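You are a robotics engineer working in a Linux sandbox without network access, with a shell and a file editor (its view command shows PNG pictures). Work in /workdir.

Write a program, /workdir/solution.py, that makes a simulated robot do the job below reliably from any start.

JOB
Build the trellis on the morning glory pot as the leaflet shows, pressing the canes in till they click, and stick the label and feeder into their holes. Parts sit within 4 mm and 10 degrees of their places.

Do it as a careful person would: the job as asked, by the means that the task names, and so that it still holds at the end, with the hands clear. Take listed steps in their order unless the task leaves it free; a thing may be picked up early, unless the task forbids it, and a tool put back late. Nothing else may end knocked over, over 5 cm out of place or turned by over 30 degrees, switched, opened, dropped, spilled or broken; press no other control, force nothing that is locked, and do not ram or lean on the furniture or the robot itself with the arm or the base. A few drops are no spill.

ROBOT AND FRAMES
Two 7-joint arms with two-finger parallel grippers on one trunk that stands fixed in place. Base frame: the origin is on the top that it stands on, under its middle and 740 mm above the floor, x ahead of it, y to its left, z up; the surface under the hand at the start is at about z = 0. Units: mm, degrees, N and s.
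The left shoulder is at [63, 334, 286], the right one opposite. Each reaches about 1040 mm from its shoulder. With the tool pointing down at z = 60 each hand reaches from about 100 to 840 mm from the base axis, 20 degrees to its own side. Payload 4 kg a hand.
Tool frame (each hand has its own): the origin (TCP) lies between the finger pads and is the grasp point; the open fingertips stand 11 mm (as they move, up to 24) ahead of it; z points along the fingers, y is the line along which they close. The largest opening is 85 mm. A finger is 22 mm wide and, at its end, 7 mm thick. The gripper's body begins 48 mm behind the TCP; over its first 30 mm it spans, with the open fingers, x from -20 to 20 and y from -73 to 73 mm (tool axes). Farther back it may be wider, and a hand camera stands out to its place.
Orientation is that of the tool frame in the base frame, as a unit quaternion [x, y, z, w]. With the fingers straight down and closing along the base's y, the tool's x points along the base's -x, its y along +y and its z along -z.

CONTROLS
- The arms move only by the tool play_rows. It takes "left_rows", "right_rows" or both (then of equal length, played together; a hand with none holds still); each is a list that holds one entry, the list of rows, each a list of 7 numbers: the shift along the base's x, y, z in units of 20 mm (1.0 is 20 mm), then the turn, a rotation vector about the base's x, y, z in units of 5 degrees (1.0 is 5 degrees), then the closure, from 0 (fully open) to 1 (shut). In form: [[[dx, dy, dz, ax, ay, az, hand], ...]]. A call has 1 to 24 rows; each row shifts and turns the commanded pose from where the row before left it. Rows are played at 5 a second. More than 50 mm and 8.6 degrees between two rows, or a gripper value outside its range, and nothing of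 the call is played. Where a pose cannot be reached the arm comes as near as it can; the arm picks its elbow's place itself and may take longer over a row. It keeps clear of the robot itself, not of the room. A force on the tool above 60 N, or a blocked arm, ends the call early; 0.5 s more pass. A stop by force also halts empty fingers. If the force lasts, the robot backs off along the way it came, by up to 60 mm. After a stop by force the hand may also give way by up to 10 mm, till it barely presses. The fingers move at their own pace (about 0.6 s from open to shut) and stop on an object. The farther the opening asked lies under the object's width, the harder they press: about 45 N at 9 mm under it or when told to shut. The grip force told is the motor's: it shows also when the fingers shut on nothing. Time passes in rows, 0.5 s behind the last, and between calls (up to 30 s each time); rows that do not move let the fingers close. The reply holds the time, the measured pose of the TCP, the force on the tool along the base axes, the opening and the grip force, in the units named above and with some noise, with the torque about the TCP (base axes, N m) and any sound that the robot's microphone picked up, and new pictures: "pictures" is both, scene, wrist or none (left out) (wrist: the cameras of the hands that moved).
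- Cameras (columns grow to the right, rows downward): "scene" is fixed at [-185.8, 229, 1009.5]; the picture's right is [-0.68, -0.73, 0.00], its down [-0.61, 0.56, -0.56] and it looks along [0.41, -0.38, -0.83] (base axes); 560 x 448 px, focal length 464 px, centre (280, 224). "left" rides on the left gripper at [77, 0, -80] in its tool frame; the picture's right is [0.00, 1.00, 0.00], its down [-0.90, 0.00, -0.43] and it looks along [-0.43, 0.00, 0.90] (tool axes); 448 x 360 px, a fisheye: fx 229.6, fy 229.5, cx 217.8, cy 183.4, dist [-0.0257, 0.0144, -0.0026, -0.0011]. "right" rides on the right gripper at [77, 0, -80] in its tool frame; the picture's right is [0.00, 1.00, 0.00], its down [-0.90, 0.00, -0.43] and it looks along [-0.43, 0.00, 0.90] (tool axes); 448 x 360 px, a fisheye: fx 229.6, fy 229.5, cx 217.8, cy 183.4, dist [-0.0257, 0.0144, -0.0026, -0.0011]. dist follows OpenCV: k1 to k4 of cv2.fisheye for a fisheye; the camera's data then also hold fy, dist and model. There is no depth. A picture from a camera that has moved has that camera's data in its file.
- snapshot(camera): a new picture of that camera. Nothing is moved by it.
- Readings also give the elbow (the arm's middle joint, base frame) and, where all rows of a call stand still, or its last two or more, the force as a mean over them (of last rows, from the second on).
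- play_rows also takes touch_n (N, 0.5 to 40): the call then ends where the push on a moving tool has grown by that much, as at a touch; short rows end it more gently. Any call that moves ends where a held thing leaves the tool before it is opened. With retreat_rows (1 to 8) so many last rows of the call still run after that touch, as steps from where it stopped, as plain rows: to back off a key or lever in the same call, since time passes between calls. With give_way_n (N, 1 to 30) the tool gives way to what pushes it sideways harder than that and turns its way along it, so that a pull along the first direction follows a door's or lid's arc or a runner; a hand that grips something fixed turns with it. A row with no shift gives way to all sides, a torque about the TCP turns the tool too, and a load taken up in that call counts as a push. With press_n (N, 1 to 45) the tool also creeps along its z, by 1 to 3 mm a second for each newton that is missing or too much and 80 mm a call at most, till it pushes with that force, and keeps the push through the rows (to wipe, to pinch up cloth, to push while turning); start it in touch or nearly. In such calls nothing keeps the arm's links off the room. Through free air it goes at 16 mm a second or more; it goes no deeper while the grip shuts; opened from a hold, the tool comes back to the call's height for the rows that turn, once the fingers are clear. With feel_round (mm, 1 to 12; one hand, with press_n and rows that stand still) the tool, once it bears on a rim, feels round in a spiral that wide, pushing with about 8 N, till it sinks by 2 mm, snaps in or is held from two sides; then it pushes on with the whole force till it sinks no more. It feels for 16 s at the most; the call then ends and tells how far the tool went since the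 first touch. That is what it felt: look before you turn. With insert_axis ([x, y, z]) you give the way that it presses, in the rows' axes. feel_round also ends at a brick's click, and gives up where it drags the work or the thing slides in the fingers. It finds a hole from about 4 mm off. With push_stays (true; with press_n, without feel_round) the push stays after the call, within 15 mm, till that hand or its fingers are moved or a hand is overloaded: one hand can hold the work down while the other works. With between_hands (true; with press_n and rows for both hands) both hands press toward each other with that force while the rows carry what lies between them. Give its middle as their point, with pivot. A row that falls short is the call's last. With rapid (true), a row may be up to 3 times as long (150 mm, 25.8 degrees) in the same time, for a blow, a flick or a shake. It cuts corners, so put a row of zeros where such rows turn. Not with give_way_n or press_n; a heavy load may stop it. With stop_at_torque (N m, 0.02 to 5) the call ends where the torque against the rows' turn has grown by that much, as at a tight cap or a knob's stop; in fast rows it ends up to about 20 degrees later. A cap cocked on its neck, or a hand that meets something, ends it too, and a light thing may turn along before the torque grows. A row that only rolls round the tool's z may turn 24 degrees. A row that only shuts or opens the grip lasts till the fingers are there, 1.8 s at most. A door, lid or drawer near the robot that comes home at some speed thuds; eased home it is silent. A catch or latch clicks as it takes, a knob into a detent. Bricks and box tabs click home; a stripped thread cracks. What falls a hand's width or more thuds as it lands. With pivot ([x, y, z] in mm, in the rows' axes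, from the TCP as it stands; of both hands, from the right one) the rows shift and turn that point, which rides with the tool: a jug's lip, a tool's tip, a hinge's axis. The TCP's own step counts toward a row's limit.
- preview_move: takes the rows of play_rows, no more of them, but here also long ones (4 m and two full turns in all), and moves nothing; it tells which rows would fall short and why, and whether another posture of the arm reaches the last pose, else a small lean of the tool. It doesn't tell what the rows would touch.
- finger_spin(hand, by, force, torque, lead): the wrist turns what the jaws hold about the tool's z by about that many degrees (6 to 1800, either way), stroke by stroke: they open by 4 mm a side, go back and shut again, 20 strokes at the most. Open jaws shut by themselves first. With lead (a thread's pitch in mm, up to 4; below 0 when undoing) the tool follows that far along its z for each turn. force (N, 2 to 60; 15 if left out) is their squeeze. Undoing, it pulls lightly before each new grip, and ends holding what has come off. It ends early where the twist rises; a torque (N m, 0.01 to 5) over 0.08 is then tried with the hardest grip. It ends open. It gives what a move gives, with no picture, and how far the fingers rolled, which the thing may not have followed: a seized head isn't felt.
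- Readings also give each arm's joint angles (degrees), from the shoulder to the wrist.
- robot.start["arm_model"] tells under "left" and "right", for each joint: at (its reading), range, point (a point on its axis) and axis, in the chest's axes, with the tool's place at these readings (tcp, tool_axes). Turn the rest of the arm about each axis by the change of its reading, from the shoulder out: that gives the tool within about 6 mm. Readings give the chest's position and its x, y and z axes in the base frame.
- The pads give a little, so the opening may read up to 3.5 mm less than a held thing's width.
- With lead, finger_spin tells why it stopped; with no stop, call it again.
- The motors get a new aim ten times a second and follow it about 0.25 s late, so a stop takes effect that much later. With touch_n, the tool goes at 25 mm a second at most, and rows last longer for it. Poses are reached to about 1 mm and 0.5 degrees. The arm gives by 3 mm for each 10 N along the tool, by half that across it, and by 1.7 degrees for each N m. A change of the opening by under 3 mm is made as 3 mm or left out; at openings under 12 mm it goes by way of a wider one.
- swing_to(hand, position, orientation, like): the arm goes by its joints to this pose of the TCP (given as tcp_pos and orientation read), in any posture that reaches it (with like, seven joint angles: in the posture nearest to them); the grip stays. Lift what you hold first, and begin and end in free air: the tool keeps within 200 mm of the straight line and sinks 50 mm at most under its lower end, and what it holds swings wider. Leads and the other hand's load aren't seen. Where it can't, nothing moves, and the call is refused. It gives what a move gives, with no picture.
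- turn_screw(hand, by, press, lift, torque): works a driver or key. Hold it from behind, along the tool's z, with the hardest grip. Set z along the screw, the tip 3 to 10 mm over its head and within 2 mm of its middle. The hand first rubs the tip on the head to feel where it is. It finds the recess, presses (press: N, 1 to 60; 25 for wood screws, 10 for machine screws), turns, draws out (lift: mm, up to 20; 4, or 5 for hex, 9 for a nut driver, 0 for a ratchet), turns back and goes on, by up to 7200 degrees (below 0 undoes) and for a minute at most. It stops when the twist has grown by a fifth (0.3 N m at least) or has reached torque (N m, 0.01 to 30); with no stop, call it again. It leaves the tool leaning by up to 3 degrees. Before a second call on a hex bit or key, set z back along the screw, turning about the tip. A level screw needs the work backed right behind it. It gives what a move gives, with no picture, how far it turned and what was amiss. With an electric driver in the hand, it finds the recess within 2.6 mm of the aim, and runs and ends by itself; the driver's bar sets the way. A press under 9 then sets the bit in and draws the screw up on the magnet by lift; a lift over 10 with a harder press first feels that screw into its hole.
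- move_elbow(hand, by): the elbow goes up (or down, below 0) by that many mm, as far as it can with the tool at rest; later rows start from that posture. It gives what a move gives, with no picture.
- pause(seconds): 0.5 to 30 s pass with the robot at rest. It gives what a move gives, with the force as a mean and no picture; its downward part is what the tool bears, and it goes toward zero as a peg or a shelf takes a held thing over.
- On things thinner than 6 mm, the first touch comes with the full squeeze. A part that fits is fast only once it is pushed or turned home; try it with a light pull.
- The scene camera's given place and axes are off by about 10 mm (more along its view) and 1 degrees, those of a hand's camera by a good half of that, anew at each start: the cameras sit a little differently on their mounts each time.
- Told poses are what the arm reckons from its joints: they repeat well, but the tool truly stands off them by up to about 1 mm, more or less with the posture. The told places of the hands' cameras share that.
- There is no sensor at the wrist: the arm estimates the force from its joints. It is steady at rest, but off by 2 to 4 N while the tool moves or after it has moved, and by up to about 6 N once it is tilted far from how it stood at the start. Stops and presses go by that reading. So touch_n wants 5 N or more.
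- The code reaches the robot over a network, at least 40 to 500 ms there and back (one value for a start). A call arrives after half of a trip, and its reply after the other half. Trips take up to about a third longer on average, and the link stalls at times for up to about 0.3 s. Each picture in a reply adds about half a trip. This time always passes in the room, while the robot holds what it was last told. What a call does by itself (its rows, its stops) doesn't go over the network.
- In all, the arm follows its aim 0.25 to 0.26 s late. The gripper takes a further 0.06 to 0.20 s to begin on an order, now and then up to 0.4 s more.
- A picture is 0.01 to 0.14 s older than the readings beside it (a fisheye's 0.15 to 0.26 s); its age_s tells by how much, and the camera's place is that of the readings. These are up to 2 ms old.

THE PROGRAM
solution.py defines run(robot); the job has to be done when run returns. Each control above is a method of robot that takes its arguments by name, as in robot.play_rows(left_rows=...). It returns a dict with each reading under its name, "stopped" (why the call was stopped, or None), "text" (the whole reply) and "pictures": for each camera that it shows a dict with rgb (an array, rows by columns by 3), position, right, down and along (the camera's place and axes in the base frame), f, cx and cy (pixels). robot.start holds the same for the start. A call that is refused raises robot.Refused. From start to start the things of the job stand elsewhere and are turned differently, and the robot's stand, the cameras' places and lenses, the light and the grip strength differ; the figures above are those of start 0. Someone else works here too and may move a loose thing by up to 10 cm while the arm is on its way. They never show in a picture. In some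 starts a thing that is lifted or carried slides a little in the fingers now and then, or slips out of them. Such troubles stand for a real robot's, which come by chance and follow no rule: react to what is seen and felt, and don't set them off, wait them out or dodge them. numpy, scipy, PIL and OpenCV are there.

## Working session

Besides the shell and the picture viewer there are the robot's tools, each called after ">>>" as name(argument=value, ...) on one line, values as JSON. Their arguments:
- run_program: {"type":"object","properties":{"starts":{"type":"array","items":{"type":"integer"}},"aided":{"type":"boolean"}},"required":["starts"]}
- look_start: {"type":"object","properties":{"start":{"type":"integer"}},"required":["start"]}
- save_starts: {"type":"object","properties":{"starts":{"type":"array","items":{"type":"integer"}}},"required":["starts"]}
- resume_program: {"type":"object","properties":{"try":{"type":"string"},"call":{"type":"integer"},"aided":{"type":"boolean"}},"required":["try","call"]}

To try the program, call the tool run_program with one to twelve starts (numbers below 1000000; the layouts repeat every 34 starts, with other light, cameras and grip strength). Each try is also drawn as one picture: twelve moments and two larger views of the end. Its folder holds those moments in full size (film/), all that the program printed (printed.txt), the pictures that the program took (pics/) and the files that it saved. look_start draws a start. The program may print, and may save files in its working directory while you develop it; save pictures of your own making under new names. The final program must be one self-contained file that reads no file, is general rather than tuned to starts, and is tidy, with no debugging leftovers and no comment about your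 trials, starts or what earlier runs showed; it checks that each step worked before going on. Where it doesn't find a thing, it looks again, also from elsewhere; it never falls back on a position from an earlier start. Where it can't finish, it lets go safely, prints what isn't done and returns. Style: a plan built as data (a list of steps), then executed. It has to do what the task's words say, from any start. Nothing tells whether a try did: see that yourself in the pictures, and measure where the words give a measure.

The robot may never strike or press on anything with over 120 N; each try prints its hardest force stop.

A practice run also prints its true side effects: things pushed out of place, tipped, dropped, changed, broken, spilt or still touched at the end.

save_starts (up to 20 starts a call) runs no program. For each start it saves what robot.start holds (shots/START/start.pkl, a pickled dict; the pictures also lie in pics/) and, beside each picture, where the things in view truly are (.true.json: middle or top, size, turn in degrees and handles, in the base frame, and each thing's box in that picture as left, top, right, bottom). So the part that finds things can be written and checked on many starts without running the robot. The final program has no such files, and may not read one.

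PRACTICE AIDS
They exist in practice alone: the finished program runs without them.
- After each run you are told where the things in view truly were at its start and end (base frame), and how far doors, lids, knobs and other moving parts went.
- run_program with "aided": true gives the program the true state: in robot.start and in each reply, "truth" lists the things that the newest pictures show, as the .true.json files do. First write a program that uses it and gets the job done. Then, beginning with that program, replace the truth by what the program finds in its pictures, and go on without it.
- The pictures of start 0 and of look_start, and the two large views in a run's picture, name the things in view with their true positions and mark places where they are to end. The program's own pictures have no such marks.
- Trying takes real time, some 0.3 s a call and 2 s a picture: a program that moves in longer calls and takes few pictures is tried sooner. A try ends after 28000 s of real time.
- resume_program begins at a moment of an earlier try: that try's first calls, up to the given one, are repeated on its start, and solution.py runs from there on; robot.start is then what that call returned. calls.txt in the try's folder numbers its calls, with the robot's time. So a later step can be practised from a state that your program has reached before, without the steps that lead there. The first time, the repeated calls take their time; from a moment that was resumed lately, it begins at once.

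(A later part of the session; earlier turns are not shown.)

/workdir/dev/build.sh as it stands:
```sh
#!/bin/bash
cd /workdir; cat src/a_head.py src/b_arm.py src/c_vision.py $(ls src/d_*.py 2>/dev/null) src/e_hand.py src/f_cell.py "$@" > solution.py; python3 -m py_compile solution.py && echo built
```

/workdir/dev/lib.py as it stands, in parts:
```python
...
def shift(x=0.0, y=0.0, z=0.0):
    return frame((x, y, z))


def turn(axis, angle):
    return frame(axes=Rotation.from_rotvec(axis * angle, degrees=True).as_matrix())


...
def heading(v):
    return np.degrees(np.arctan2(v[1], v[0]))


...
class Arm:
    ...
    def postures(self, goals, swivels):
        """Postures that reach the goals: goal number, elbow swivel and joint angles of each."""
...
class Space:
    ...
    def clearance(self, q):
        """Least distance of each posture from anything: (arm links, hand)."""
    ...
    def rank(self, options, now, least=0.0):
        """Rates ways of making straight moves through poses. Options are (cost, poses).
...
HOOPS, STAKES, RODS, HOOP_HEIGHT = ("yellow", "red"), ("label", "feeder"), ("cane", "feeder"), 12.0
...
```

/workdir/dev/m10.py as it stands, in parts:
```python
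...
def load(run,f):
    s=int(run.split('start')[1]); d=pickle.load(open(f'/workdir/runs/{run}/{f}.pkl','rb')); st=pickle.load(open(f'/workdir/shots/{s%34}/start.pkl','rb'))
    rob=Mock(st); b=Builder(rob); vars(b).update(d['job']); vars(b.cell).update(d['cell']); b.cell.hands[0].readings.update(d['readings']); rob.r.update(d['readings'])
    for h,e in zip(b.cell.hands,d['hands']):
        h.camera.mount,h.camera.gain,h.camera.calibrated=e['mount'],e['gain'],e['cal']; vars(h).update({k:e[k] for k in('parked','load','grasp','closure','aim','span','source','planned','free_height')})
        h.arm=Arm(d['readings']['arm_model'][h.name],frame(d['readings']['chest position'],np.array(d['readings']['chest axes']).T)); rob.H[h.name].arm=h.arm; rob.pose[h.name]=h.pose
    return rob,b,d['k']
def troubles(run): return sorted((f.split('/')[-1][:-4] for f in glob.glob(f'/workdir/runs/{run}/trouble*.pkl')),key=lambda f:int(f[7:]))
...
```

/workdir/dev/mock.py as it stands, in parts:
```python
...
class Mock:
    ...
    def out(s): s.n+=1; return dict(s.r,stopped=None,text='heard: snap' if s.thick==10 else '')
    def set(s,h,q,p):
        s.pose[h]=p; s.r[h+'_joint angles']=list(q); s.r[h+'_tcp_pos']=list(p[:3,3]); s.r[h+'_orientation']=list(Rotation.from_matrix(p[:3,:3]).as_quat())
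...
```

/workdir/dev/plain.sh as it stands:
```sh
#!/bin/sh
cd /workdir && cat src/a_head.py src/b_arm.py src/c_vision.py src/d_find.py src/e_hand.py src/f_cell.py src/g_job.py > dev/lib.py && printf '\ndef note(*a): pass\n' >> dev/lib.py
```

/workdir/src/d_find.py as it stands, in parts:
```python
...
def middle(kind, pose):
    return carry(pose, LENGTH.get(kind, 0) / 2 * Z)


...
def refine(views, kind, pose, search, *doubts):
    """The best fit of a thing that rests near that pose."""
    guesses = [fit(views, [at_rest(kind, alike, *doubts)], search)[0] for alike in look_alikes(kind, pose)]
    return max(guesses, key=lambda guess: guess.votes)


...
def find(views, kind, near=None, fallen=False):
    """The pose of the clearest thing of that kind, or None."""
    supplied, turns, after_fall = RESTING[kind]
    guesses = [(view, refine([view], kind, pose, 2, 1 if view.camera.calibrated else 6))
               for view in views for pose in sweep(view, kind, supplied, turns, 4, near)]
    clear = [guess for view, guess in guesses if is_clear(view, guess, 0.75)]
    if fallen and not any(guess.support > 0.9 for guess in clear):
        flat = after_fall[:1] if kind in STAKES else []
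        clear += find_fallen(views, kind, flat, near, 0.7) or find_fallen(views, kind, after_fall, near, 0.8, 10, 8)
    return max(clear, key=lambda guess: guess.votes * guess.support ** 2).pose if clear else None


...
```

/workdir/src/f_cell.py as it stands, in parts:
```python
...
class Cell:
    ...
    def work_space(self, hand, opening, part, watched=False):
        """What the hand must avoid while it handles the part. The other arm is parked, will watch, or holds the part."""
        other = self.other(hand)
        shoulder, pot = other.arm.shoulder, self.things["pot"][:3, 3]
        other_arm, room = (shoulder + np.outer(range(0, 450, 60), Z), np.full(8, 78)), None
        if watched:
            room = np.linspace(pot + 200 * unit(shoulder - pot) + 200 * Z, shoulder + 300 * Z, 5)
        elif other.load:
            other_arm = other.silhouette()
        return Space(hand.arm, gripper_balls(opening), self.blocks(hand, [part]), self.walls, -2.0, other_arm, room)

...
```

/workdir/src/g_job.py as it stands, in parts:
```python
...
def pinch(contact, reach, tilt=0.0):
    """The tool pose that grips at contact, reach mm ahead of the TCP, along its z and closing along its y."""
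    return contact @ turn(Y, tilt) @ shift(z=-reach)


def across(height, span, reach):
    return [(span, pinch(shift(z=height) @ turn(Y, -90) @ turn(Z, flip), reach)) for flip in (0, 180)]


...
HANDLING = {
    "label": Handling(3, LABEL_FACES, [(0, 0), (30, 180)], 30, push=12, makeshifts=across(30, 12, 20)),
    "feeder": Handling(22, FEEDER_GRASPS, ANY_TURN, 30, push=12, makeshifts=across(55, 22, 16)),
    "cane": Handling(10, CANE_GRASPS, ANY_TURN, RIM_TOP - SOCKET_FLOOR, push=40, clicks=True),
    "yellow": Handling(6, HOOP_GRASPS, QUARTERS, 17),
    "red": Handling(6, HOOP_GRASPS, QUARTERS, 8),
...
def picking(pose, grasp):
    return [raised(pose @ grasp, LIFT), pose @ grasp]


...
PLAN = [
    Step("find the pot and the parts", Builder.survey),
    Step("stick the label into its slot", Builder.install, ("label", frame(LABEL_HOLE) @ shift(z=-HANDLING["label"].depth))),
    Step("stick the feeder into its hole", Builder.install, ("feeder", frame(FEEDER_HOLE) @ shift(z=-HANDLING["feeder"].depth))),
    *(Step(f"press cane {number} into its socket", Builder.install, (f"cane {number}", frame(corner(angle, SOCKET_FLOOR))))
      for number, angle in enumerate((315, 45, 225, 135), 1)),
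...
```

>>> run_program(starts=[35,36,39,40,42,44,45,46], aided=true)

```text
start 35: the program ran to its end; ended at 501 s after 263 calls; force stops 0; side effects: none; picture: runs/046_start35/film.png
truly, at the start (base frame, mm): yellow hoop middle [252.0, -212.0, 6.0], turned 18.0 degrees; red hoop middle [527.0, -224.0, 6.0], turned -148.0 degrees; plant label middle [571.0, 65.0, 51.0], turned -71.0 degrees; plant feeder middle [591.0, 6.0, 62.0], turned -71.0 degrees; green cane middle [259.0, 377.0, 17.0], turned 180.0 degrees; green cane middle [301.0, 377.0, 17.0], turned 0.0 degrees; green cane middle [345.0, 377.0, 17.0], turned 0.0 degrees; green cane middle [389.0, 377.0, 17.0], turned 0.0 degrees; trellis leaflet middle [561.0, 475.0, 133.0], turned -81.0 degrees; morning glory pot middle [355.0, 90.0, 106.0], turned -90.0 degrees; cane rest middle [324.0, 374.0, 8.0], turned -90.0 degrees; label block middle [581.0, 36.0, 18.0], turned -71.0 degrees
truly, at the end (base frame, mm): yellow hoop middle [252.0, -212.0, 6.0], turned 18.0 degrees; red hoop middle [527.0, -224.0, 6.0], turned -148.0 degrees; plant label middle [580.0, 202.0, 2.0], turned -62.0 degrees; plant feeder middle [588.0, 182.0, 11.0], turned 62.0 degrees; green cane middle [259.0, 377.0, 17.0], turned 180.0 degrees; green cane middle [301.0, 377.0, 17.0], turned 0.0 degrees; green cane middle [345.0, 377.0, 17.0], turned 0.0 degrees; green cane middle [389.0, 377.0, 17.0], turned 0.0 degrees
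                                                                                                                                                                                                                                                                                                                                                                                                                                                                                                                                                                                                                                                                                                                                                                                                                                                                                                                                                                                                                                                                                                                                                                                                                                                                                                                                                                                                                                                                                                                                                                                                                                                                                                                                                                                                                                                                                                                                                                                                                                                                                                                                                                                                                                                                                                                                                                                                                                                                                                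                                                                                   RESULT [1, 0, 0]

start 36: the program ran to its end; ended at 496 s after 248 calls; force stops 0; side effects: none; picture: runs/046_start36/film.png
truly, at the start (base frame, mm): yellow hoop middle [312.0, -466.0, 6.0], turned -81.0 degrees; red hoop middle [550.0, -610.0, 6.0], turned -9.0 degrees; plant label middle [525.0, -349.0, 51.0], turned -70.0 degrees; plant feeder middle [546.0, -407.0, 62.0], turned -70.0 degrees; green cane middle [151.0, 81.0, 17.0], turned 173.0 degrees; green cane middle [192.0, 76.0, 17.0], turned -7.0 degrees; green cane middle [236.0, 71.0, 17.0], turned -7.0 degrees; green cane middle [280.0, 66.0, 17.0], turned -7.0 degrees; trellis leaflet middle [547.0, 151.0, 133.0], turned -97.0 degrees; morning glory pot middle [405.0, -210.0, 106.0], turned -90.0 degrees; label block middle [535.0, -378.0, 18.0], turned -70.0 degrees
truly, at the end (base frame, mm): yellow hoop middle [312.0, -466.0, 6.0], turned -81.0 degrees; red hoop middle [550.0, -610.0, 6.0], turned -9.0 degrees; plant label middle [465.0, -365.0, 2.0], turned 20.0 degrees; plant feeder middle [380.0, -246.0, 126.0], turned 85.0 degrees; green cane middle [151.0, 81.0, 17.0], turned 173.0 degrees; green cane middle [192.0, 76.0, 17.0], turned -7.0 degrees; green cane middle [236.0, 71.0, 17.0], turned -7.0 degrees; green cane middle [280.0, 66.0, 17.0], turned -7.0 degrees; morning glory pot middle [405.0, -210.0, 106.0], turned -90.0 degrees; label block middle [535.0, -378.0, 18.0], turned -70.0 degrees; cane rest middle [215.0, 71.0, 8.0], turned -97.0 degrees
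                                                                                                                                                                                                                                                                                                                                                                                                                                                                                                                                                                                                                                                                                                                                                                                                                                                                                                                                                                                                                                                                                                                                                                                                                                                                                                                                                                                                                                                                                                                                                                                                                                                                                                                                                                                                                                                                                                                                                                                                                                                                                                                                                                                                                                                                                                                                                                                                                                                                                                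                                                                                   RESULT [1, 0, 1]

start 39: the program ran to its end; ended at 1202 s after 451 calls; force stops 0; side effects: none; picture: runs/046_start39/film.png
truly, at the start (base frame, mm): yellow hoop middle [314.0, -155.0, 6.0], turned 2.0 degrees; red hoop middle [603.0, -333.0, 6.0], turned -93.0 degrees; plant label middle [529.0, -92.0, 51.0], turned -107.0 degrees; plant feeder middle [510.0, -151.0, 62.0], turned -107.0 degrees; green cane middle [233.0, 323.0, 17.0], turned -173.0 degrees; green cane middle [275.0, 328.0, 17.0], turned 7.0 degrees; green cane middle [319.0, 334.0, 17.0], turned 7.0 degrees; green cane middle [362.0, 340.0, 17.0], turned 7.0 degrees; morning glory pot middle [405.0, 90.0, 106.0], turned -90.0 degrees; cane rest middle [298.0, 329.0, 8.0], turned -83.0 degrees; label block middle [520.0, -120.0, 18.0], turned -107.0 degrees; trellis leaflet middle [568.0, 474.0, 133.0], turned -83.0 degrees
truly, at the end (base frame, mm): yellow hoop middle [314.0, -155.0, 6.0], turned 2.0 degrees; red hoop middle [603.0, -333.0, 6.0], turned -93.0 degrees; plant label middle [674.0, -89.0, 2.0], turned -136.0 degrees; plant feeder middle [381.0, 54.0, 126.0], turned 72.0 degrees; green cane middle [233.0, 323.0, 17.0], turned -173.0 degrees; green cane middle [275.0, 328.0, 17.0], turned 7.0 degrees; green cane middle [319.0, 334.0, 17.0], turned 7.0 degrees; green cane middle [362.0, 340.0, 17.0], turned 7.0 degrees; morning glory pot middle [405.0, 90.0, 106.0], turned -90.0 degrees; label block middle [519.0, -120.0, 18.0], turned -107.0 degrees; cane rest middle [298.0, 329.0, 8.0], turned -83.0 degrees
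                                                                                                                                                                                                                                                                                                                                                                                                                                                                                                                                                                                                                                                                                                                                                                                                                                                                                                                                                                                                                                                                                                                                                                                                                                                                                                                                                                                                                                                                                                                                                                                                                                                                                                                                                                                                                                                                                                                                                                                                                                                                                                                                                                                                                                                                                                                                                                                                                                                                                                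                                                                                   RESULT [1, 0, 1]

start 40: the program ran to its end; ended at 941 s after 424 calls; force stops 0; side effects: none; picture: runs/046_start40/film.png
truly, at the start (base frame, mm): yellow hoop middle [349.0, -501.0, 6.0], turned -89.0 degrees; red hoop middle [586.0, -584.0, 6.0], turned -81.0 degrees; plant label middle [571.0, -291.0, 51.0], turned -74.0 degrees; plant feeder middle [588.0, -351.0, 62.0], turned -74.0 degrees; green cane middle [154.0, 84.0, 17.0], turned 168.0 degrees; green cane middle [196.0, 74.0, 17.0], turned -12.0 degrees; green cane middle [239.0, 65.0, 17.0], turned -12.0 degrees; green cane middle [281.0, 55.0, 17.0], turned -12.0 degrees; morning glory pot middle [405.0, -210.0, 106.0], turned -90.0 degrees; trellis leaflet middle [573.0, 109.0, 133.0], turned -93.0 degrees; label block middle [579.0, -320.0, 18.0], turned -74.0 degrees
truly, at the end (base frame, mm): yellow hoop middle [349.0, -501.0, 6.0], turned -89.0 degrees; red hoop middle [586.0, -584.0, 6.0], turned -81.0 degrees; plant label middle [363.0, -191.0, 115.0], turned -90.0 degrees; plant feeder middle [381.0, -246.0, 126.0], turned 167.0 degrees; green cane middle [154.0, 84.0, 17.0], turned 168.0 degrees; green cane middle [196.0, 74.0, 17.0], turned -12.0 degrees; green cane middle [239.0, 65.0, 17.0], turned -12.0 degrees; green cane middle [281.0, 55.0, 17.0], turned -12.0 degrees; morning glory pot middle [405.0, -210.0, 106.0], turned -90.0 degrees; label block middle [580.0, -320.0, 18.0], turned -74.0 degrees; trellis leaflet middle [573.0, 109.0, 133.0], turned -93.0 degrees; cane rest middle [217.0, 67.0, 8.0], turned -102.0 degrees
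                                                                                                                                                                                                                                                                                                                                                                                                                                                                                                                                                                                                                                                                                                                                                                                                                                                                                                                                                                                                                                                                                                                                                                                                                                                                                                                                                                                                                                                                                                                                                                                                                                                                                                                                                                                                                                                                                                                                                                                                                                                                                                                                                                                                                                                                                                                                                                                                                                                                                                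                                                                                   RESULT [1, 1, 1]

start 42: the program ran to its end; ended at 586 s after 296 calls; force stops 0; side effects: none; picture: runs/046_start42/film.png
truly, at the start (base frame, mm): yellow hoop middle [279.0, -160.0, 6.0], turned -67.0 degrees; red hoop middle [569.0, -300.0, 6.0], turned 165.0 degrees; plant label middle [566.0, -62.0, 51.0], turned -93.0 degrees; plant feeder middle [562.0, -124.0, 62.0], turned -93.0 degrees; green cane middle [241.0, 399.0, 17.0], turned -157.0 degrees; green cane middle [280.0, 415.0, 17.0], turned 23.0 degrees; green cane middle [320.0, 432.0, 17.0], turned 23.0 degrees; green cane middle [361.0, 449.0, 17.0], turned 23.0 degrees; trellis leaflet middle [553.0, 435.0, 133.0], turned -90.0 degrees; morning glory pot middle [405.0, 90.0, 106.0], turned -90.0 degrees; label block middle [565.0, -92.0, 18.0], turned -93.0 degrees; cane rest middle [302.0, 422.0, 8.0], turned -67.0 degrees
truly, at the end (base frame, mm): yellow hoop middle [279.0, -160.0, 6.0], turned -67.0 degrees; red hoop middle [569.0, -300.0, 6.0], turned 165.0 degrees; plant label middle [511.0, -64.0, 2.0], turned 170.0 degrees; plant feeder middle [381.0, 54.0, 126.0], turned 152.0 degrees; green cane middle [241.0, 399.0, 17.0], turned -157.0 degrees; green cane middle [280.0, 415.0, 17.0], turned 23.0 degrees; green cane middle [320.0, 432.0, 17.0], turned 23.0 degrees; green cane middle [361.0, 449.0, 17.0], turned 23.0 degrees; morning glory pot middle [405.0, 90.0, 106.0], turned -90.0 degrees; label block middle [577.0, -59.0, 18.0], turned -88.0 degrees; trellis leaflet middle [553.0, 435.0, 133.0], turned -90.0 degrees; cane rest middle [302.0, 422.0, 8.0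], turned -67.0 degrees
                                                                                                                                                                                                                                                                                                                                                                                                                                                                                                                                                                                                                                                                                                                                                                                                                                                                                                                                                                                                                                                                                                                                                                                                                                                                                                                                                                                                                                                                                                                                                                                                                                                                                                                                                                                                                                                                                                                                                                                                                                                                                                                                                                                                                                                                                                                                                                                                                                                                        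                                                                                                           RESULT [1, 0, 1]

start 44: the program ran to its end; ended at 728 s after 342 calls; force stops 0; side effects: none; picture: runs/046_start44/film.png
truly, at the start (base frame, mm): yellow hoop middle [178.0, -75.0, 6.0], turned -176.0 degrees; red hoop middle [506.0, -337.0, 6.0], turned -87.0 degrees; plant label middle [440.0, -116.0, 51.0], turned -71.0 degrees; plant feeder middle [459.0, -175.0, 62.0], turned -71.0 degrees; green cane middle [245.0, 379.0, 17.0], turned -166.0 degrees; green cane middle [286.0, 390.0, 17.0], turned 14.0 degrees; green cane middle [329.0, 400.0, 17.0], turned 14.0 degrees; green cane middle [371.0, 411.0, 17.0], turned 14.0 degrees; morning glory pot middle [405.0, 90.0, 106.0], turned -90.0 degrees; trellis leaflet middle [543.0, 462.0, 133.0], turned -85.0 degrees; label block middle [450.0, -145.0, 18.0], turned -71.0 degrees; cane rest middle [309.0, 393.0, 8.0], turned -76.0 degrees
truly, at the end (base frame, mm): yellow hoop middle [178.0, -75.0, 6.0], turned -176.0 degrees; red hoop middle [506.0, -337.0, 6.0], turned -87.0 degrees; plant label middle [363.0, 109.0, 115.0], turned 91.0 degrees; plant feeder middle [381.0, 54.0, 126.0], turned 94.0 degrees; green cane middle [245.0, 379.0, 17.0], turned -166.0 degrees; green cane middle [286.0, 390.0, 17.0], turned 14.0 degrees; green cane middle [329.0, 400.0, 17.0], turned 14.0 degrees; green cane middle [371.0, 411.0, 17.0], turned 14.0 degrees; morning glory pot middle [405.0, 90.0, 106.0], turned -90.0 degrees; label block middle [451.0, -144.0, 18.0], turned -72.0 degrees; cane rest middle [309.0, 393.0, 8.0], turned -76.0 degrees; trellis leaflet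 middle [543.0, 462.0, 133.0], turned -85.0 degrees
                                                                                                                                                                                                                                                                                                                                                                                                                                                                                                                                                                                                                                                                                                                                                                                                                                                                                                                                                                                                                                                                                                                                                                                                                                                                                                                                                                                                                                                                                                                                                                                                                                                                                                                                                                                                                                                                                                                                                                                                                                                                                                                                                                                                                                                                                                                                                                                                                                            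                                                                                                                                       RESULT [1, 1, 1]

start 45: the program ran to its end; ended at 674 s after 285 calls; force stops 0; side effects: none; picture: runs/046_start45/film.png
truly, at the start (base frame, mm): yellow hoop middle [225.0, -110.0, 6.0], turned -78.0 degrees; red hoop middle [547.0, -172.0, 6.0], turned 111.0 degrees; plant label middle [624.0, 103.0, 51.0], turned -128.0 degrees; plant feeder middle [585.0, 54.0, 62.0], turned -128.0 degrees; green cane middle [240.0, 392.0, 17.0], turned 176.0 degrees; green cane middle [282.0, 389.0, 17.0], turned -4.0 degrees; green cane middle [326.0, 386.0, 17.0], turned -4.0 degrees; green cane middle [370.0, 383.0, 17.0], turned -4.0 degrees; morning glory pot middle [405.0, 140.0, 106.0], turned -90.0 degrees; trellis leaflet middle [559.0, 521.0, 133.0], turned -100.0 degrees; label block middle [605.0, 79.0, 18.0], turned -128.0 degrees; cane rest middle [304.0, 385.0, 8.0], turned -94.0 degrees
truly, at the end (base frame, mm): yellow hoop middle [225.0, -110.0, 6.0], turned -78.0 degrees; red hoop middle [547.0, -172.0, 6.0], turned 111.0 degrees; plant label middle [546.0, 0.0, 2.0], turned 72.0 degrees; plant feeder middle [381.0, 104.0, 126.0], turned -110.0 degrees; green cane middle [240.0, 392.0, 17.0], turned 176.0 degrees; green cane middle [282.0, 389.0, 17.0], turned -4.0 degrees; green cane middle [326.0, 386.0, 17.0], turned -4.0 degrees; green cane middle [370.0, 383.0, 17.0], turned -4.0 degrees; morning glory pot middle [405.0, 140.0, 106.0], turned -90.0 degrees; label block middle [603.0, 80.0, 18.0], turned -128.0 degrees; cane rest middle [304.0, 385.0, 8.0], turned -94.0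 degrees
                                                                                                                                                                                                                                                                                                                                                                                                                                                                                                                                                                                                                                                                                                                                                                                                                                                                                                                                                                                                                                                                                                                                                                                                                                                                                                                                                                                                                                                                                                                                                                                                                                                                                                                                                                                                                                                                                                                                                                                                                                                                                                                                                                                                                                                                                                                                                                                                                                                                                       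                                                                                            RESULT [1, 0, 1]

start 46: the program ran to its end; ended at 583 s after 292 calls; force stops 0; side effects: none; picture: runs/046_start46/film.png
truly, at the start (base frame, mm): yellow hoop middle [301.0, -103.0, 6.0], turned -79.0 degrees; red hoop middle [581.0, -192.0, 6.0], turned -21.0 degrees; plant label middle [581.0, 50.0, 51.0], turned -107.0 degrees; plant feeder middle [563.0, -9.0, 62.0], turned -107.0 degrees; green cane middle [234.0, 399.0, 17.0], turned 179.0 degrees; green cane middle [276.0, 399.0, 17.0], turned -1.0 degrees; green cane middle [320.0, 398.0, 17.0], turned -1.0 degrees; green cane middle [364.0, 397.0, 17.0], turned -1.0 degrees; morning glory pot middle [405.0, 140.0, 106.0], turned -90.0 degrees; trellis leaflet middle [638.0, 501.0, 133.0], turned -91.0 degrees; label block middle [572.0, 21.0, 18.0], turned -107.0 degrees; cane rest middle [299.0, 396.0, 8.0], turned -91.0 degrees
truly, at the end (base frame, mm): yellow hoop middle [301.0, -103.0, 6.0], turned -79.0 degrees; red hoop middle [581.0, -191.0, 6.0], turned -21.0 degrees; plant label middle [676.0, 189.0, 2.0], turned 13.0 degrees; plant feeder middle [597.0, -133.0, 14.0], turned -151.0 degrees; green cane middle [234.0, 399.0, 17.0], turned 179.0 degrees; green cane middle [276.0, 399.0, 17.0], turned -1.0 degrees; green cane middle [320.0, 398.0, 17.0], turned -1.0 degrees; green cane middle [364.0, 397.0, 17.0], turned -1.0 degrees
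                                                                                                                                                                                                                                                                                                                                                                                                                                                                                                                                                                                                                                                                                                                                                                                                                                                                                                                                                                                                                                                                                                                                                                                                                                                                                                                                                                                                                                                                                                                                                                                                                                                                                                                                                                                                                                                                                                                                                                                                                                                                                                                                                                                                                                                                                                                                                                                                                                                                                                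                                                                                   RESULT [1, 0, 0]
```

```bash
cd /workdir; for s in 35 36 39 42 45 46; do echo "#### $s"; grep -E "^SIGHT|^stick|MOVED" runs/046_start$s/printed.txt | cut -c1-135 | sed 's/stick the .* into its [a-z]*: /   > /' | uniq -c | sed 's/^ *//' ; done
```

```text
#### 35
1    > the label is not between the fingers
1 SIGHT label at [571.58  65.59  50.25] err [ 0.58  0.59 -0.75] yaw 19.6/-71.0 tilt 0.4/1
1    > the label is not between the fingers
1 SIGHT label at [572.55 181.51  -0.01] err [-0.45  0.51 -2.01] yaw 15.7/-72.0 tilt 90.4/90
1    > no hand can both pick and fit the label
1 SIGHT label at [575.12 182.2   -0.36] err [ 2.12  1.2  -2.36] yaw 19.6/-72.0 tilt 90.9/90
1    > no hand can both pick and fit the label
1 SIGHT label at [574.14 182.09  -0.12] err [ 1.14  1.09 -2.12] yaw 27.3/-72.0 tilt 91.0/90
1    > no hand can both pick and fit the label
1 SIGHT label at [574.88 182.06  -0.27] err [ 1.88  1.06 -2.27] yaw 26.9/-72.0 tilt 91.2/90
1    > no hand can both pick and fit the label
1    > the feeder is not between the fingers
1 SIGHT feeder at [589.28  11.74  63.77] err [-2.72  0.74  1.77] yaw 24.0/-70.0 tilt 1.2/5
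1    > the feeder is not between the fingers
1 SIGHT feeder at [587.75 183.34  11.64] err [-0.25  1.34  0.64] yaw 152.3/62.0 tilt 89.8/90
1    > no hand can both pick and fit the feeder
1 SIGHT feeder at [587.18 182.88  11.78] err [-0.82  0.88  0.78] yaw 152.3/62.0 tilt 89.8/90
1    > no hand can both pick and fit the feeder
1 SIGHT feeder at [587.63 182.67  11.6 ] err [-0.37  0.67  0.6 ] yaw 151.9/62.0 tilt 89.9/90
1    > no hand can both pick and fit the feeder
1 SIGHT feeder at [587.75 182.61  11.51] err [-0.25  0.61  0.51] yaw 150.8/62.0 tilt 89.9/90
1    > no hand can both pick and fit the feeder
#### 36
1    > the label is not between the fingers
1 SIGHT label at [ 530.21 -348.67   50.45] err [ 2.21 -0.67 -0.55] yaw 19.2/-70.0 tilt 0.4/5
1    > the label is not between the fingers
1 SIGHT label at [ 466.15 -363.2    -0.71] err [ 1.15  1.8  -2.71] yaw 105.3/20.0 tilt 90.9/90
1    > no hand can both pick and fit the label
1 SIGHT label at [ 465.37 -366.64   -0.33] err [ 0.37 -1.64 -2.33] yaw 106.5/20.0 tilt 90.7/90
1    > no hand can both pick and fit the label
1 SIGHT label at [ 465.38 -366.75   -0.45] err [ 0.38 -1.75 -2.45] yaw 106.6/20.0 tilt 90.7/90
1    > no hand can both pick and fit the label
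1 SIGHT label at [ 465.4  -366.58   -0.28] err [ 0.4  -1.58 -2.28] yaw 108.3/20.0 tilt 90.6/90
1    > no hand can both pick and fit the label
1    > the feeder is not between the fingers
1 SIGHT feeder at [ 545.15 -408.61   64.4 ] err [0.15 0.39 2.4 ] yaw -96.0/-80.0 tilt 0.8/4
1    > the feeder is not between the fingers
1 SIGHT feeder at [ 475.31 -489.09   10.39] err [-1.69 -3.09 -1.61] yaw -134.7/-44.0 tilt 90.4/90
#### 39
1    > the label is not between the fingers
1    > the label can't be seen from close by
1    > the label is not to be seen
1    > the label can't be seen from close by
1 SIGHT label at [534.71 -89.24  50.05] err [ 3.71  0.76 -0.95] yaw -9.6/-107.0 tilt 0.7/7
1    > the label lies otherwise than it seemed
1 SIGHT label at [533.04 -90.37  50.43] err [ 2.04 -0.37 -0.57] yaw -17.6/-107.0 tilt 6.2/7
1    > the label is not between the fingers
1    > the feeder is not between the fingers
1 SIGHT feeder at [ 513.33 -147.8    61.33] err [ 0.33 -0.8  -0.67] yaw -128.0/-111.0 tilt 0.6/5
1    > the feeder is not between the fingers
1 SIGHT feeder at [636.55  44.62  10.62] err [ 1.55  0.62 -1.38] yaw 36.5/127.0 tilt 90.2/90
#### 42
1    > the label is not between the fingers
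1 SIGHT label at [576.22 -60.79  50.66] err [ 4.22  1.21 -0.34] yaw -5.7/-94.0 tilt 0.3/5
1    > the label is not between the fingers
1 SIGHT label at [513.41 -61.58   0.23] err [ 2.41  2.42 -1.77] yaw 76.8/170.0 tilt 90.4/90
1    > no hand can both pick and fit the label
1 SIGHT label at [511.12 -61.44   0.36] err [ 0.12  2.56 -1.64] yaw 82.5/170.0 tilt 90.6/90
1    > no hand can both pick and fit the label
1 SIGHT label at [511.28 -60.79   0.1 ] err [ 0.28  3.21 -1.9 ] yaw 85.0/170.0 tilt 90.7/90
1    > no hand can both pick and fit the label
1 SIGHT label at [511.32 -61.1    0.38] err [ 0.32  2.9  -1.62] yaw 89.8/170.0 tilt 90.8/90
1    > no hand can both pick and fit the label
1    > the feeder is not between the fingers
1   MOVED label block [568.0, -91.0, 18.0] -95.0 -> [577.0, -59.0, 18.0] -87.0 0
1 SIGHT feeder at [583.03 -85.17  63.66] err [2.03 0.83 1.66] yaw 96.0/-78.0 tilt 1.4/6
1    > the feeder is not between the fingers
1 SIGHT feeder at [ 669.99 -133.     10.92] err [ 1.99  1.   -1.08] yaw 34.4/-55.0 tilt 90.1/90
#### 45
1    > the label is not between the fingers
1 SIGHT label at [624.93 104.18  50.07] err [ 0.93  0.18 -0.93] yaw -38.7/-128.0 tilt 0.5/0
1    > the label is not between the fingers
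1 SIGHT label at [547.03  -0.66   0.45] err [ 1.03 -0.66 -1.55] yaw -58.1/72.0 tilt 90.3/90
1    > no hand can both pick and fit the label
1 SIGHT label at [547.48  -0.77   0.34] err [ 1.48 -0.77 -1.66] yaw -42.5/72.0 tilt 90.5/90
1    > no hand can both pick and fit the label
1 SIGHT label at [549.1   -1.08  -0.31] err [ 3.1  -1.08 -2.31] yaw -33.9/72.0 tilt 91.0/90
1    > no hand can both pick and fit the label
1 SIGHT label at [547.56  -0.57   0.26] err [ 1.56 -0.57 -1.74] yaw -37.1/72.0 tilt 91.0/90
1    > no hand can both pick and fit the label
1    > the feeder is not between the fingers
1 SIGHT feeder at [585.17  54.53  64.18] err [-0.83  2.53  2.18] yaw -56.0/-118.0 tilt 1.0/6
1    > the feeder is not between the fingers
1 SIGHT feeder at [ 566.3  -132.06    9.59] err [ 2.3  -4.06 -4.41] yaw -76.2/-169.0 tilt 90.9/93
#### 46
1    > the label is not between the fingers
1 SIGHT label at [589.28  53.44  50.06] err [ 5.28  2.44 -0.94] yaw -14.7/-107.0 tilt 0.4/4
1    > the label is not between the fingers
1 SIGHT label at [682.62 191.21   0.46] err [ 6.62  2.21 -1.54] yaw 16.6/13.0 tilt 90.0/90
1    > no hand can both pick and fit the label
1 SIGHT label at [679.87 190.52  -0.18] err [ 3.87  1.52 -2.18] yaw -6.7/13.0 tilt 90.1/90
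1    > no hand can both pick and fit the label
1 SIGHT label at [680.09 188.49  -0.74] err [ 4.09 -0.51 -2.74] yaw -58.1/13.0 tilt 90.5/90
1    > no hand can both pick and fit the label
1 SIGHT label at [680.45 188.3   -1.18] err [ 4.45 -0.7  -3.18] yaw -83.9/13.0 tilt 90.8/90
1    > no hand can both pick and fit the label
1    > the feeder is not between the fingers
1 SIGHT feeder at [563.75 -10.45  64.12] err [-2.25 -0.45  2.12] yaw -56.0/-90.0 tilt 1.0/5
1    > the feeder is not between the fingers
1 SIGHT feeder at [ 599.88 -138.37   11.1 ] err [ 2.88 -5.37 -2.9 ] yaw -61.0/-151.0 tilt 90.1/93
1    > no hand can both pick and fit the feeder
1 SIGHT feeder at [ 597.53 -135.66   10.7 ] err [ 0.53 -2.66 -3.3 ] yaw -61.5/-151.0 tilt 90.4/93
1    > no hand can both pick and fit the feeder
1 SIGHT feeder at [ 597.49 -135.71   10.53] err [ 0.49 -2.71 -3.47] yaw -61.4/-151.0 tilt 90.5/93
1    > no hand can both pick and fit the feeder
1 SIGHT feeder at [ 597.74 -135.68   10.75] err [ 0.74 -2.68 -3.25] yaw -61.4/-151.0 tilt 90.6/93
1    > no hand can both pick and fit the feeder
```

```bash
cd /workdir; grep -n -B14 -A3 "MOVED label block" runs/046_start42/printed.txt | cut -c1-170; grep -n -B8 -A3 "MOVED label block" runs/039_start42/printed.txt | cut -c1-170 | head -40
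```

```text
98-  fit11 refine feeder sup 1/1 v84 moved [-0.62  1.69 -1.89  0.46  1.9   0.  ] at [ 568.81 -120.69   62.55] err [0.81 1.31 0.55] yaw 24.1/-94.0 tilt 3.8/4
99-  fit12 refine feeder sup 1/1 v84 moved [-0.62  1.69 -1.89  0.46  1.9   0.  ] at [ 568.81 -120.69   62.55] err [0.81 1.31 0.55] yaw 24.1/-94.0 tilt 3.8/4
100-   #172 t327.8 play_ r  p[567.8, -120.6, 146.3] F[-2.4, -0.7, 2.6] w42.3/0.1 
101-   #173 t328.6 play_ r  p[567.6, -120.7, 146.6] F[-2.4, -0.8, 2.6] w42.3/0.0 
102-   #174 t330.6 play_ r {'touch_n': 8.0} p[567.7, -120.8, 111.8] F[-2.8, -0.3, 2.6] w42.3/0.0 
103-   #175 t331.8 play_ r  p[567.8, -121.0, 111.8] F[-2.0, -1.1, 2.6] w22.7/56.7 
104-   #176 t333.6 play_ r  p[567.6, -120.6, 152.4] F[-3.4, -1.0, -1.0] w22.7/56.5 
105-   #177 t335.0 play_ r  p[567.4, -120.7, 232.1] F[-1.1, -2.2, -0.8] w22.7/56.8 
106-   #178 t336.0 play_ r  p[567.6, -120.5, 232.1] F[-1.4, -1.7, 0.5] w27.2/0.1 
107-   #180 t339.2 play_ r  p[567.6, -120.5, 232.0] F[-1.4, -1.7, 0.4] w0.0/43.9 
108-stick the feeder into its hole: the feeder is not between the fingers
109---- trouble181
110-   #184 t343.7 play_ r  p[567.6, -120.6, 232.0] F[-1.4, -1.7, 0.5] w42.3/0.1 
111-   #187 snap right
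112:  MOVED label block [568.0, -91.0, 18.0] -95.0 -> [577.0, -59.0, 18.0] -87.0 0
113-   #191 snap right
114-   #194 snap right
115-   #197 snap right
111-   #186 t351.1 play_ r  p[577.4, -134.7, 137.1] F[-0.7, 1.0, -1.3] w42.3/0.0 
112-   #188 t357.3 play_ r {'touch_n': 8.0} p[567.2, -127.8, 161.9] F[-1.3, -0.9, 1.0] w42.3/0.0 
113-   #190 snap right
114-  fit13 refine feeder sup .89/.82 v111 moved [-0.14  0.73  8.37  0.33  0.22 -0.  ] at [ 549.21 -100.3    87.49] err [-18.79  26.7   25.49] yaw 122.7/-90.0 tilt 57.5/6
115-  fit14 refine feeder sup .89/.82 v111 moved [-0.14  0.73  8.37  0.33  0.22 -0.  ] at [ 549.21 -100.3    87.49] err [-18.79  26.7   25.49] yaw 122.7/-90.0 tilt 57.5/6
116-   #191 t359.6 play_ r  p[570.8, -132.7, 151.9] F[-0.4, 0.8, -0.6] w42.3/0.0 
117-   #192 t360.5 play_ r  p[570.8, -132.6, 152.2] F[-0.3, 0.8, -0.6] w42.3/0.0 
118-   #193 t362.7 play_ r {'touch_n': 8.0} p[571.4, -133.0, 116.8] F[-1.4, 1.2, 2.6] w42.3/0.0 
119:  MOVED label block [568.0, -94.0, 18.0] -96.0 -> [583.0, -86.0, 22.0] -105.0 4
120-   #194 t363.9 play_ r  p[571.6, -134.1, 120.5] F[-1.8, -2.5, 6.2] w26.3/56.5 
121-stick the feeder into its hole: the feeder is not between the fingers
122---- trouble194
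123:  MOVED label block [583.0, -86.0, 22.0] -105.0 -> [594.0, -91.0, 18.0] -118.0 0
124-   #197 t367.9 play_ r  p[571.8, -133.7, 122.2] F[-1.2, 0.0, -0.5] w42.0/0.1 
125-   #198 t368.7 play_ r  p[571.2, -132.8, 121.1] F[0.3, -0.1, -0.5] w42.0/0.0 
126-   #199 t373.9 play_ r {'touch_n': 8.0} p[571.2, -133.3, 231.3] F[1.2, 0.3, 0.7] w42.0/0.0 
```

```bash
cd /workdir; export OMP_NUM_THREADS=1 OPENBLAS_NUM_THREADS=1; python3 - <<'E'
p='src/d_find.py'; s=open(p).read()
s=s.replace('''    guesses = [(view, refine([view], kind, pose, 2, 1 if view.camera.calibrated else 6))
''','''    lean = 4 if fallen and kind in STAKES else 0.5
    guesses = [(view, refine([view], kind, pose, 2, 1 if view.camera.calibrated else 6, lean))
''')
open(p,'w').write(s)
p='src/g_job.py'; s=open(p).read()
s=s.replace("makeshifts=across(30, 12, 20)","makeshifts=across(30, 12, 21.5)")
open(p,'w').write(s)
p='src/f_cell.py'; s=open(p).read()
s=s.replace("self.walls, -2.0, other_arm, room)","self.walls, -5.0, other_arm, room)")
open(p,'w').write(s)
E
sh dev/plain.sh; cd dev; cat > m19.py <<'E'
from m10 import *
for s in (35,36,42,45,46):
    run=f'046_start{s}'; done=set()
    for f in troubles(run):
        rob,b,k=load(run,f); c=b.cell
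        if k not in(1,2) or k in done: continue
        name,seat=PLAN[k].arguments
        if name not in c.things or any(h.load for h in c.hands) or c.things[name][2,2]>.5: continue
        done.add(k); p=c.things[name]; out=[]
        for h in c.hands:
            for span,g in HANDLING[name].makeshifts:
                sp=c.work_space(h,span+20,name); w,sw,q=h.arm.postures(np.array([p@g]),np.arange(-75,76,15.))
                L,H=sp.clearance(q) if len(q) else ([-99],[-99])
                out.append(f"{h.name[0]} L{max(L):.0f} H{max(H):.0f} ok{len(sp.rank([(0,picking(p,g))],h.joints))}")
        print(run,name,middle(name,p),'head',round(heading(p[:2,2])),'holder',c.things.get('holder',np.eye(4))[:2,3],'wall',c.walls[0],out)
E
python3 m19.py
```

```text
046_start35 label [572.5 181.5  -0. ] head 18 holder [580.5  36.6] wall 690.0 ['l L54 H4 ok21', 'l L55 H4 ok20', 'r L63 H4 ok0', 'r L63 H4 ok0']
046_start35 feeder [587.8 183.3  11.6] head -27 holder [580.5  36.6] wall 690.0 ['l L44 H-7 ok0', 'l L44 H-7 ok0', 'r L-99 H-99 ok0', 'r L-99 H-99 ok0']
046_start36 label [ 466.2 -363.2   -0.7] head 109 holder [ 537.8 -377.9] wall 740.0 ['l L-99 H-99 ok0', 'l L-99 H-99 ok0', 'r L132 H-19 ok0', 'r L132 H-1 ok0']
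046_start42 label [513.4 -61.6   0.2] head 80 holder [570.3 -90.4] wall 745.0 ['l L139 H-2 ok0', 'l L139 H-2 ok0', 'r L132 H-2 ok0', 'r L132 H-2 ok0']
046_start45 label [547.   -0.7   0.4] head -18 holder [605.1  79.9] wall 740.0 ['l L139 H4 ok19', 'l L136 H4 ok16', 'r L118 H4 ok20', 'r L118 H4 ok20']
046_start46 label [682.6 191.2   0.5] head -77 holder [576.9  23.2] wall 740.0 ['l L14 H-8 ok0', 'l L14 H-26 ok0', 'r L-99 H-99 ok0', 'r L-99 H-99 ok0']
046_start46 feeder [ 599.9 -138.4   11.1] head -62 holder [576.9  23.2] wall 740.0 ['l L86 H-3 ok0', 'l L86 H-3 ok0', 'r L93 H-3 ok0', 'r L93 H-3 ok0']
```

```bash
cd /workdir; export OMP_NUM_THREADS=1 OPENBLAS_NUM_THREADS=1; python3 - <<'E'
p='src/g_job.py'; s=open(p).read()
s=s.replace('''def across(height, span, reach):
    return [(span, pinch(shift(z=height) @ turn(Y, -90) @ turn(Z, flip), reach)) for flip in (0, 180)]
''','''def across(span, reach, stances):
    """Grips square to a long part, from its x side; a stance is a height along it and a tilt."""
    return [(span, pinch(shift(z=height) @ turn(Y, -90) @ turn(Z, flip), reach, tilt)) for height, tilt in stances for flip in (0, 180)]
''')
s=s.replace("push=12, makeshifts=across(30, 12, 21.5))","push=12,\n                      makeshifts=across(12, 21.5, [(30, 0), (15, 0)]))")
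s=s.replace("push=12, makeshifts=across(55, 22, 16))","push=12,\n                       makeshifts=across(22, 16, [(55, 0), (55, 25), (55, -25)]))")
open(p,'w').write(s)
E
sh dev/plain.sh; cd dev; python3 m19.py | cut -c1-250; cd ..; dev/build.sh src/g_job.py dev/logwrap.py dev/drops3.py
```

```text
046_start35 label [572.5 181.5  -0. ] head 18 holder [580.5  36.6] wall 690.0 ['l L54 H4 ok21', 'l L55 H4 ok20', 'l L65 H4 ok21', 'l L65 H4 ok20', 'r L63 H4 ok0', 'r L63 H4 ok0', 'r L75 H4 ok27', 'r L75 H4 ok25']
046_start35 feeder [587.8 183.3  11.6] head -27 holder [580.5  36.6] wall 690.0 ['l L44 H-7 ok0', 'l L44 H-7 ok0', 'l L78 H-10 ok0', 'l L-63 H-47 ok0', 'l L-63 H-47 ok0', 'l L78 H-10 ok0', 'r L-99 H-99 ok0', 'r L-99 H-99 ok0', 'r L82 H-10 ok0', 'r L-
046_start36 label [ 466.2 -363.2   -0.7] head 109 holder [ 537.8 -377.9] wall 740.0 ['l L-99 H-99 ok0', 'l L-99 H-99 ok0', 'l L-99 H-99 ok0', 'l L-99 H-99 ok0', 'r L132 H-19 ok0', 'r L132 H-1 ok0', 'r L141 H-4 ok0', 'r L141 H-1 ok0']
046_start42 label [513.4 -61.6   0.2] head 80 holder [570.3 -90.4] wall 745.0 ['l L139 H-2 ok0', 'l L139 H-2 ok0', 'l L147 H-6 ok0', 'l L147 H-6 ok0', 'r L132 H-2 ok0', 'r L132 H-2 ok0', 'r L141 H-6 ok0', 'r L141 H-6 ok0']
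046_start45 label [547.   -0.7   0.4] head -18 holder [605.1  79.9] wall 740.0 ['l L139 H4 ok19', 'l L136 H4 ok16', 'l L131 H4 ok19', 'l L131 H1 ok17', 'r L118 H4 ok20', 'r L118 H4 ok20', 'r L115 H4 ok20', 'r L115 H1 ok20']
046_start46 label [682.6 191.2   0.5] head -77 holder [576.9  23.2] wall 740.0 ['l L14 H-8 ok0', 'l L14 H-26 ok0', 'l L17 H-4 ok0', 'l L17 H-26 ok0', 'r L-99 H-99 ok0', 'r L-99 H-99 ok0', 'r L-99 H-99 ok0', 'r L-99 H-99 ok0']
046_start46 feeder [ 599.9 -138.4   11.1] head -62 holder [576.9  23.2] wall 740.0 ['l L86 H-3 ok0', 'l L86 H-3 ok0', 'l L127 H-4 ok0', 'l L-99 H-99 ok0', 'l L-99 H-99 ok0', 'l L127 H-4 ok0', 'r L93 H-3 ok0', 'r L93 H-3 ok0', 'r L119 H-4 ok0', 'r L28
built
```

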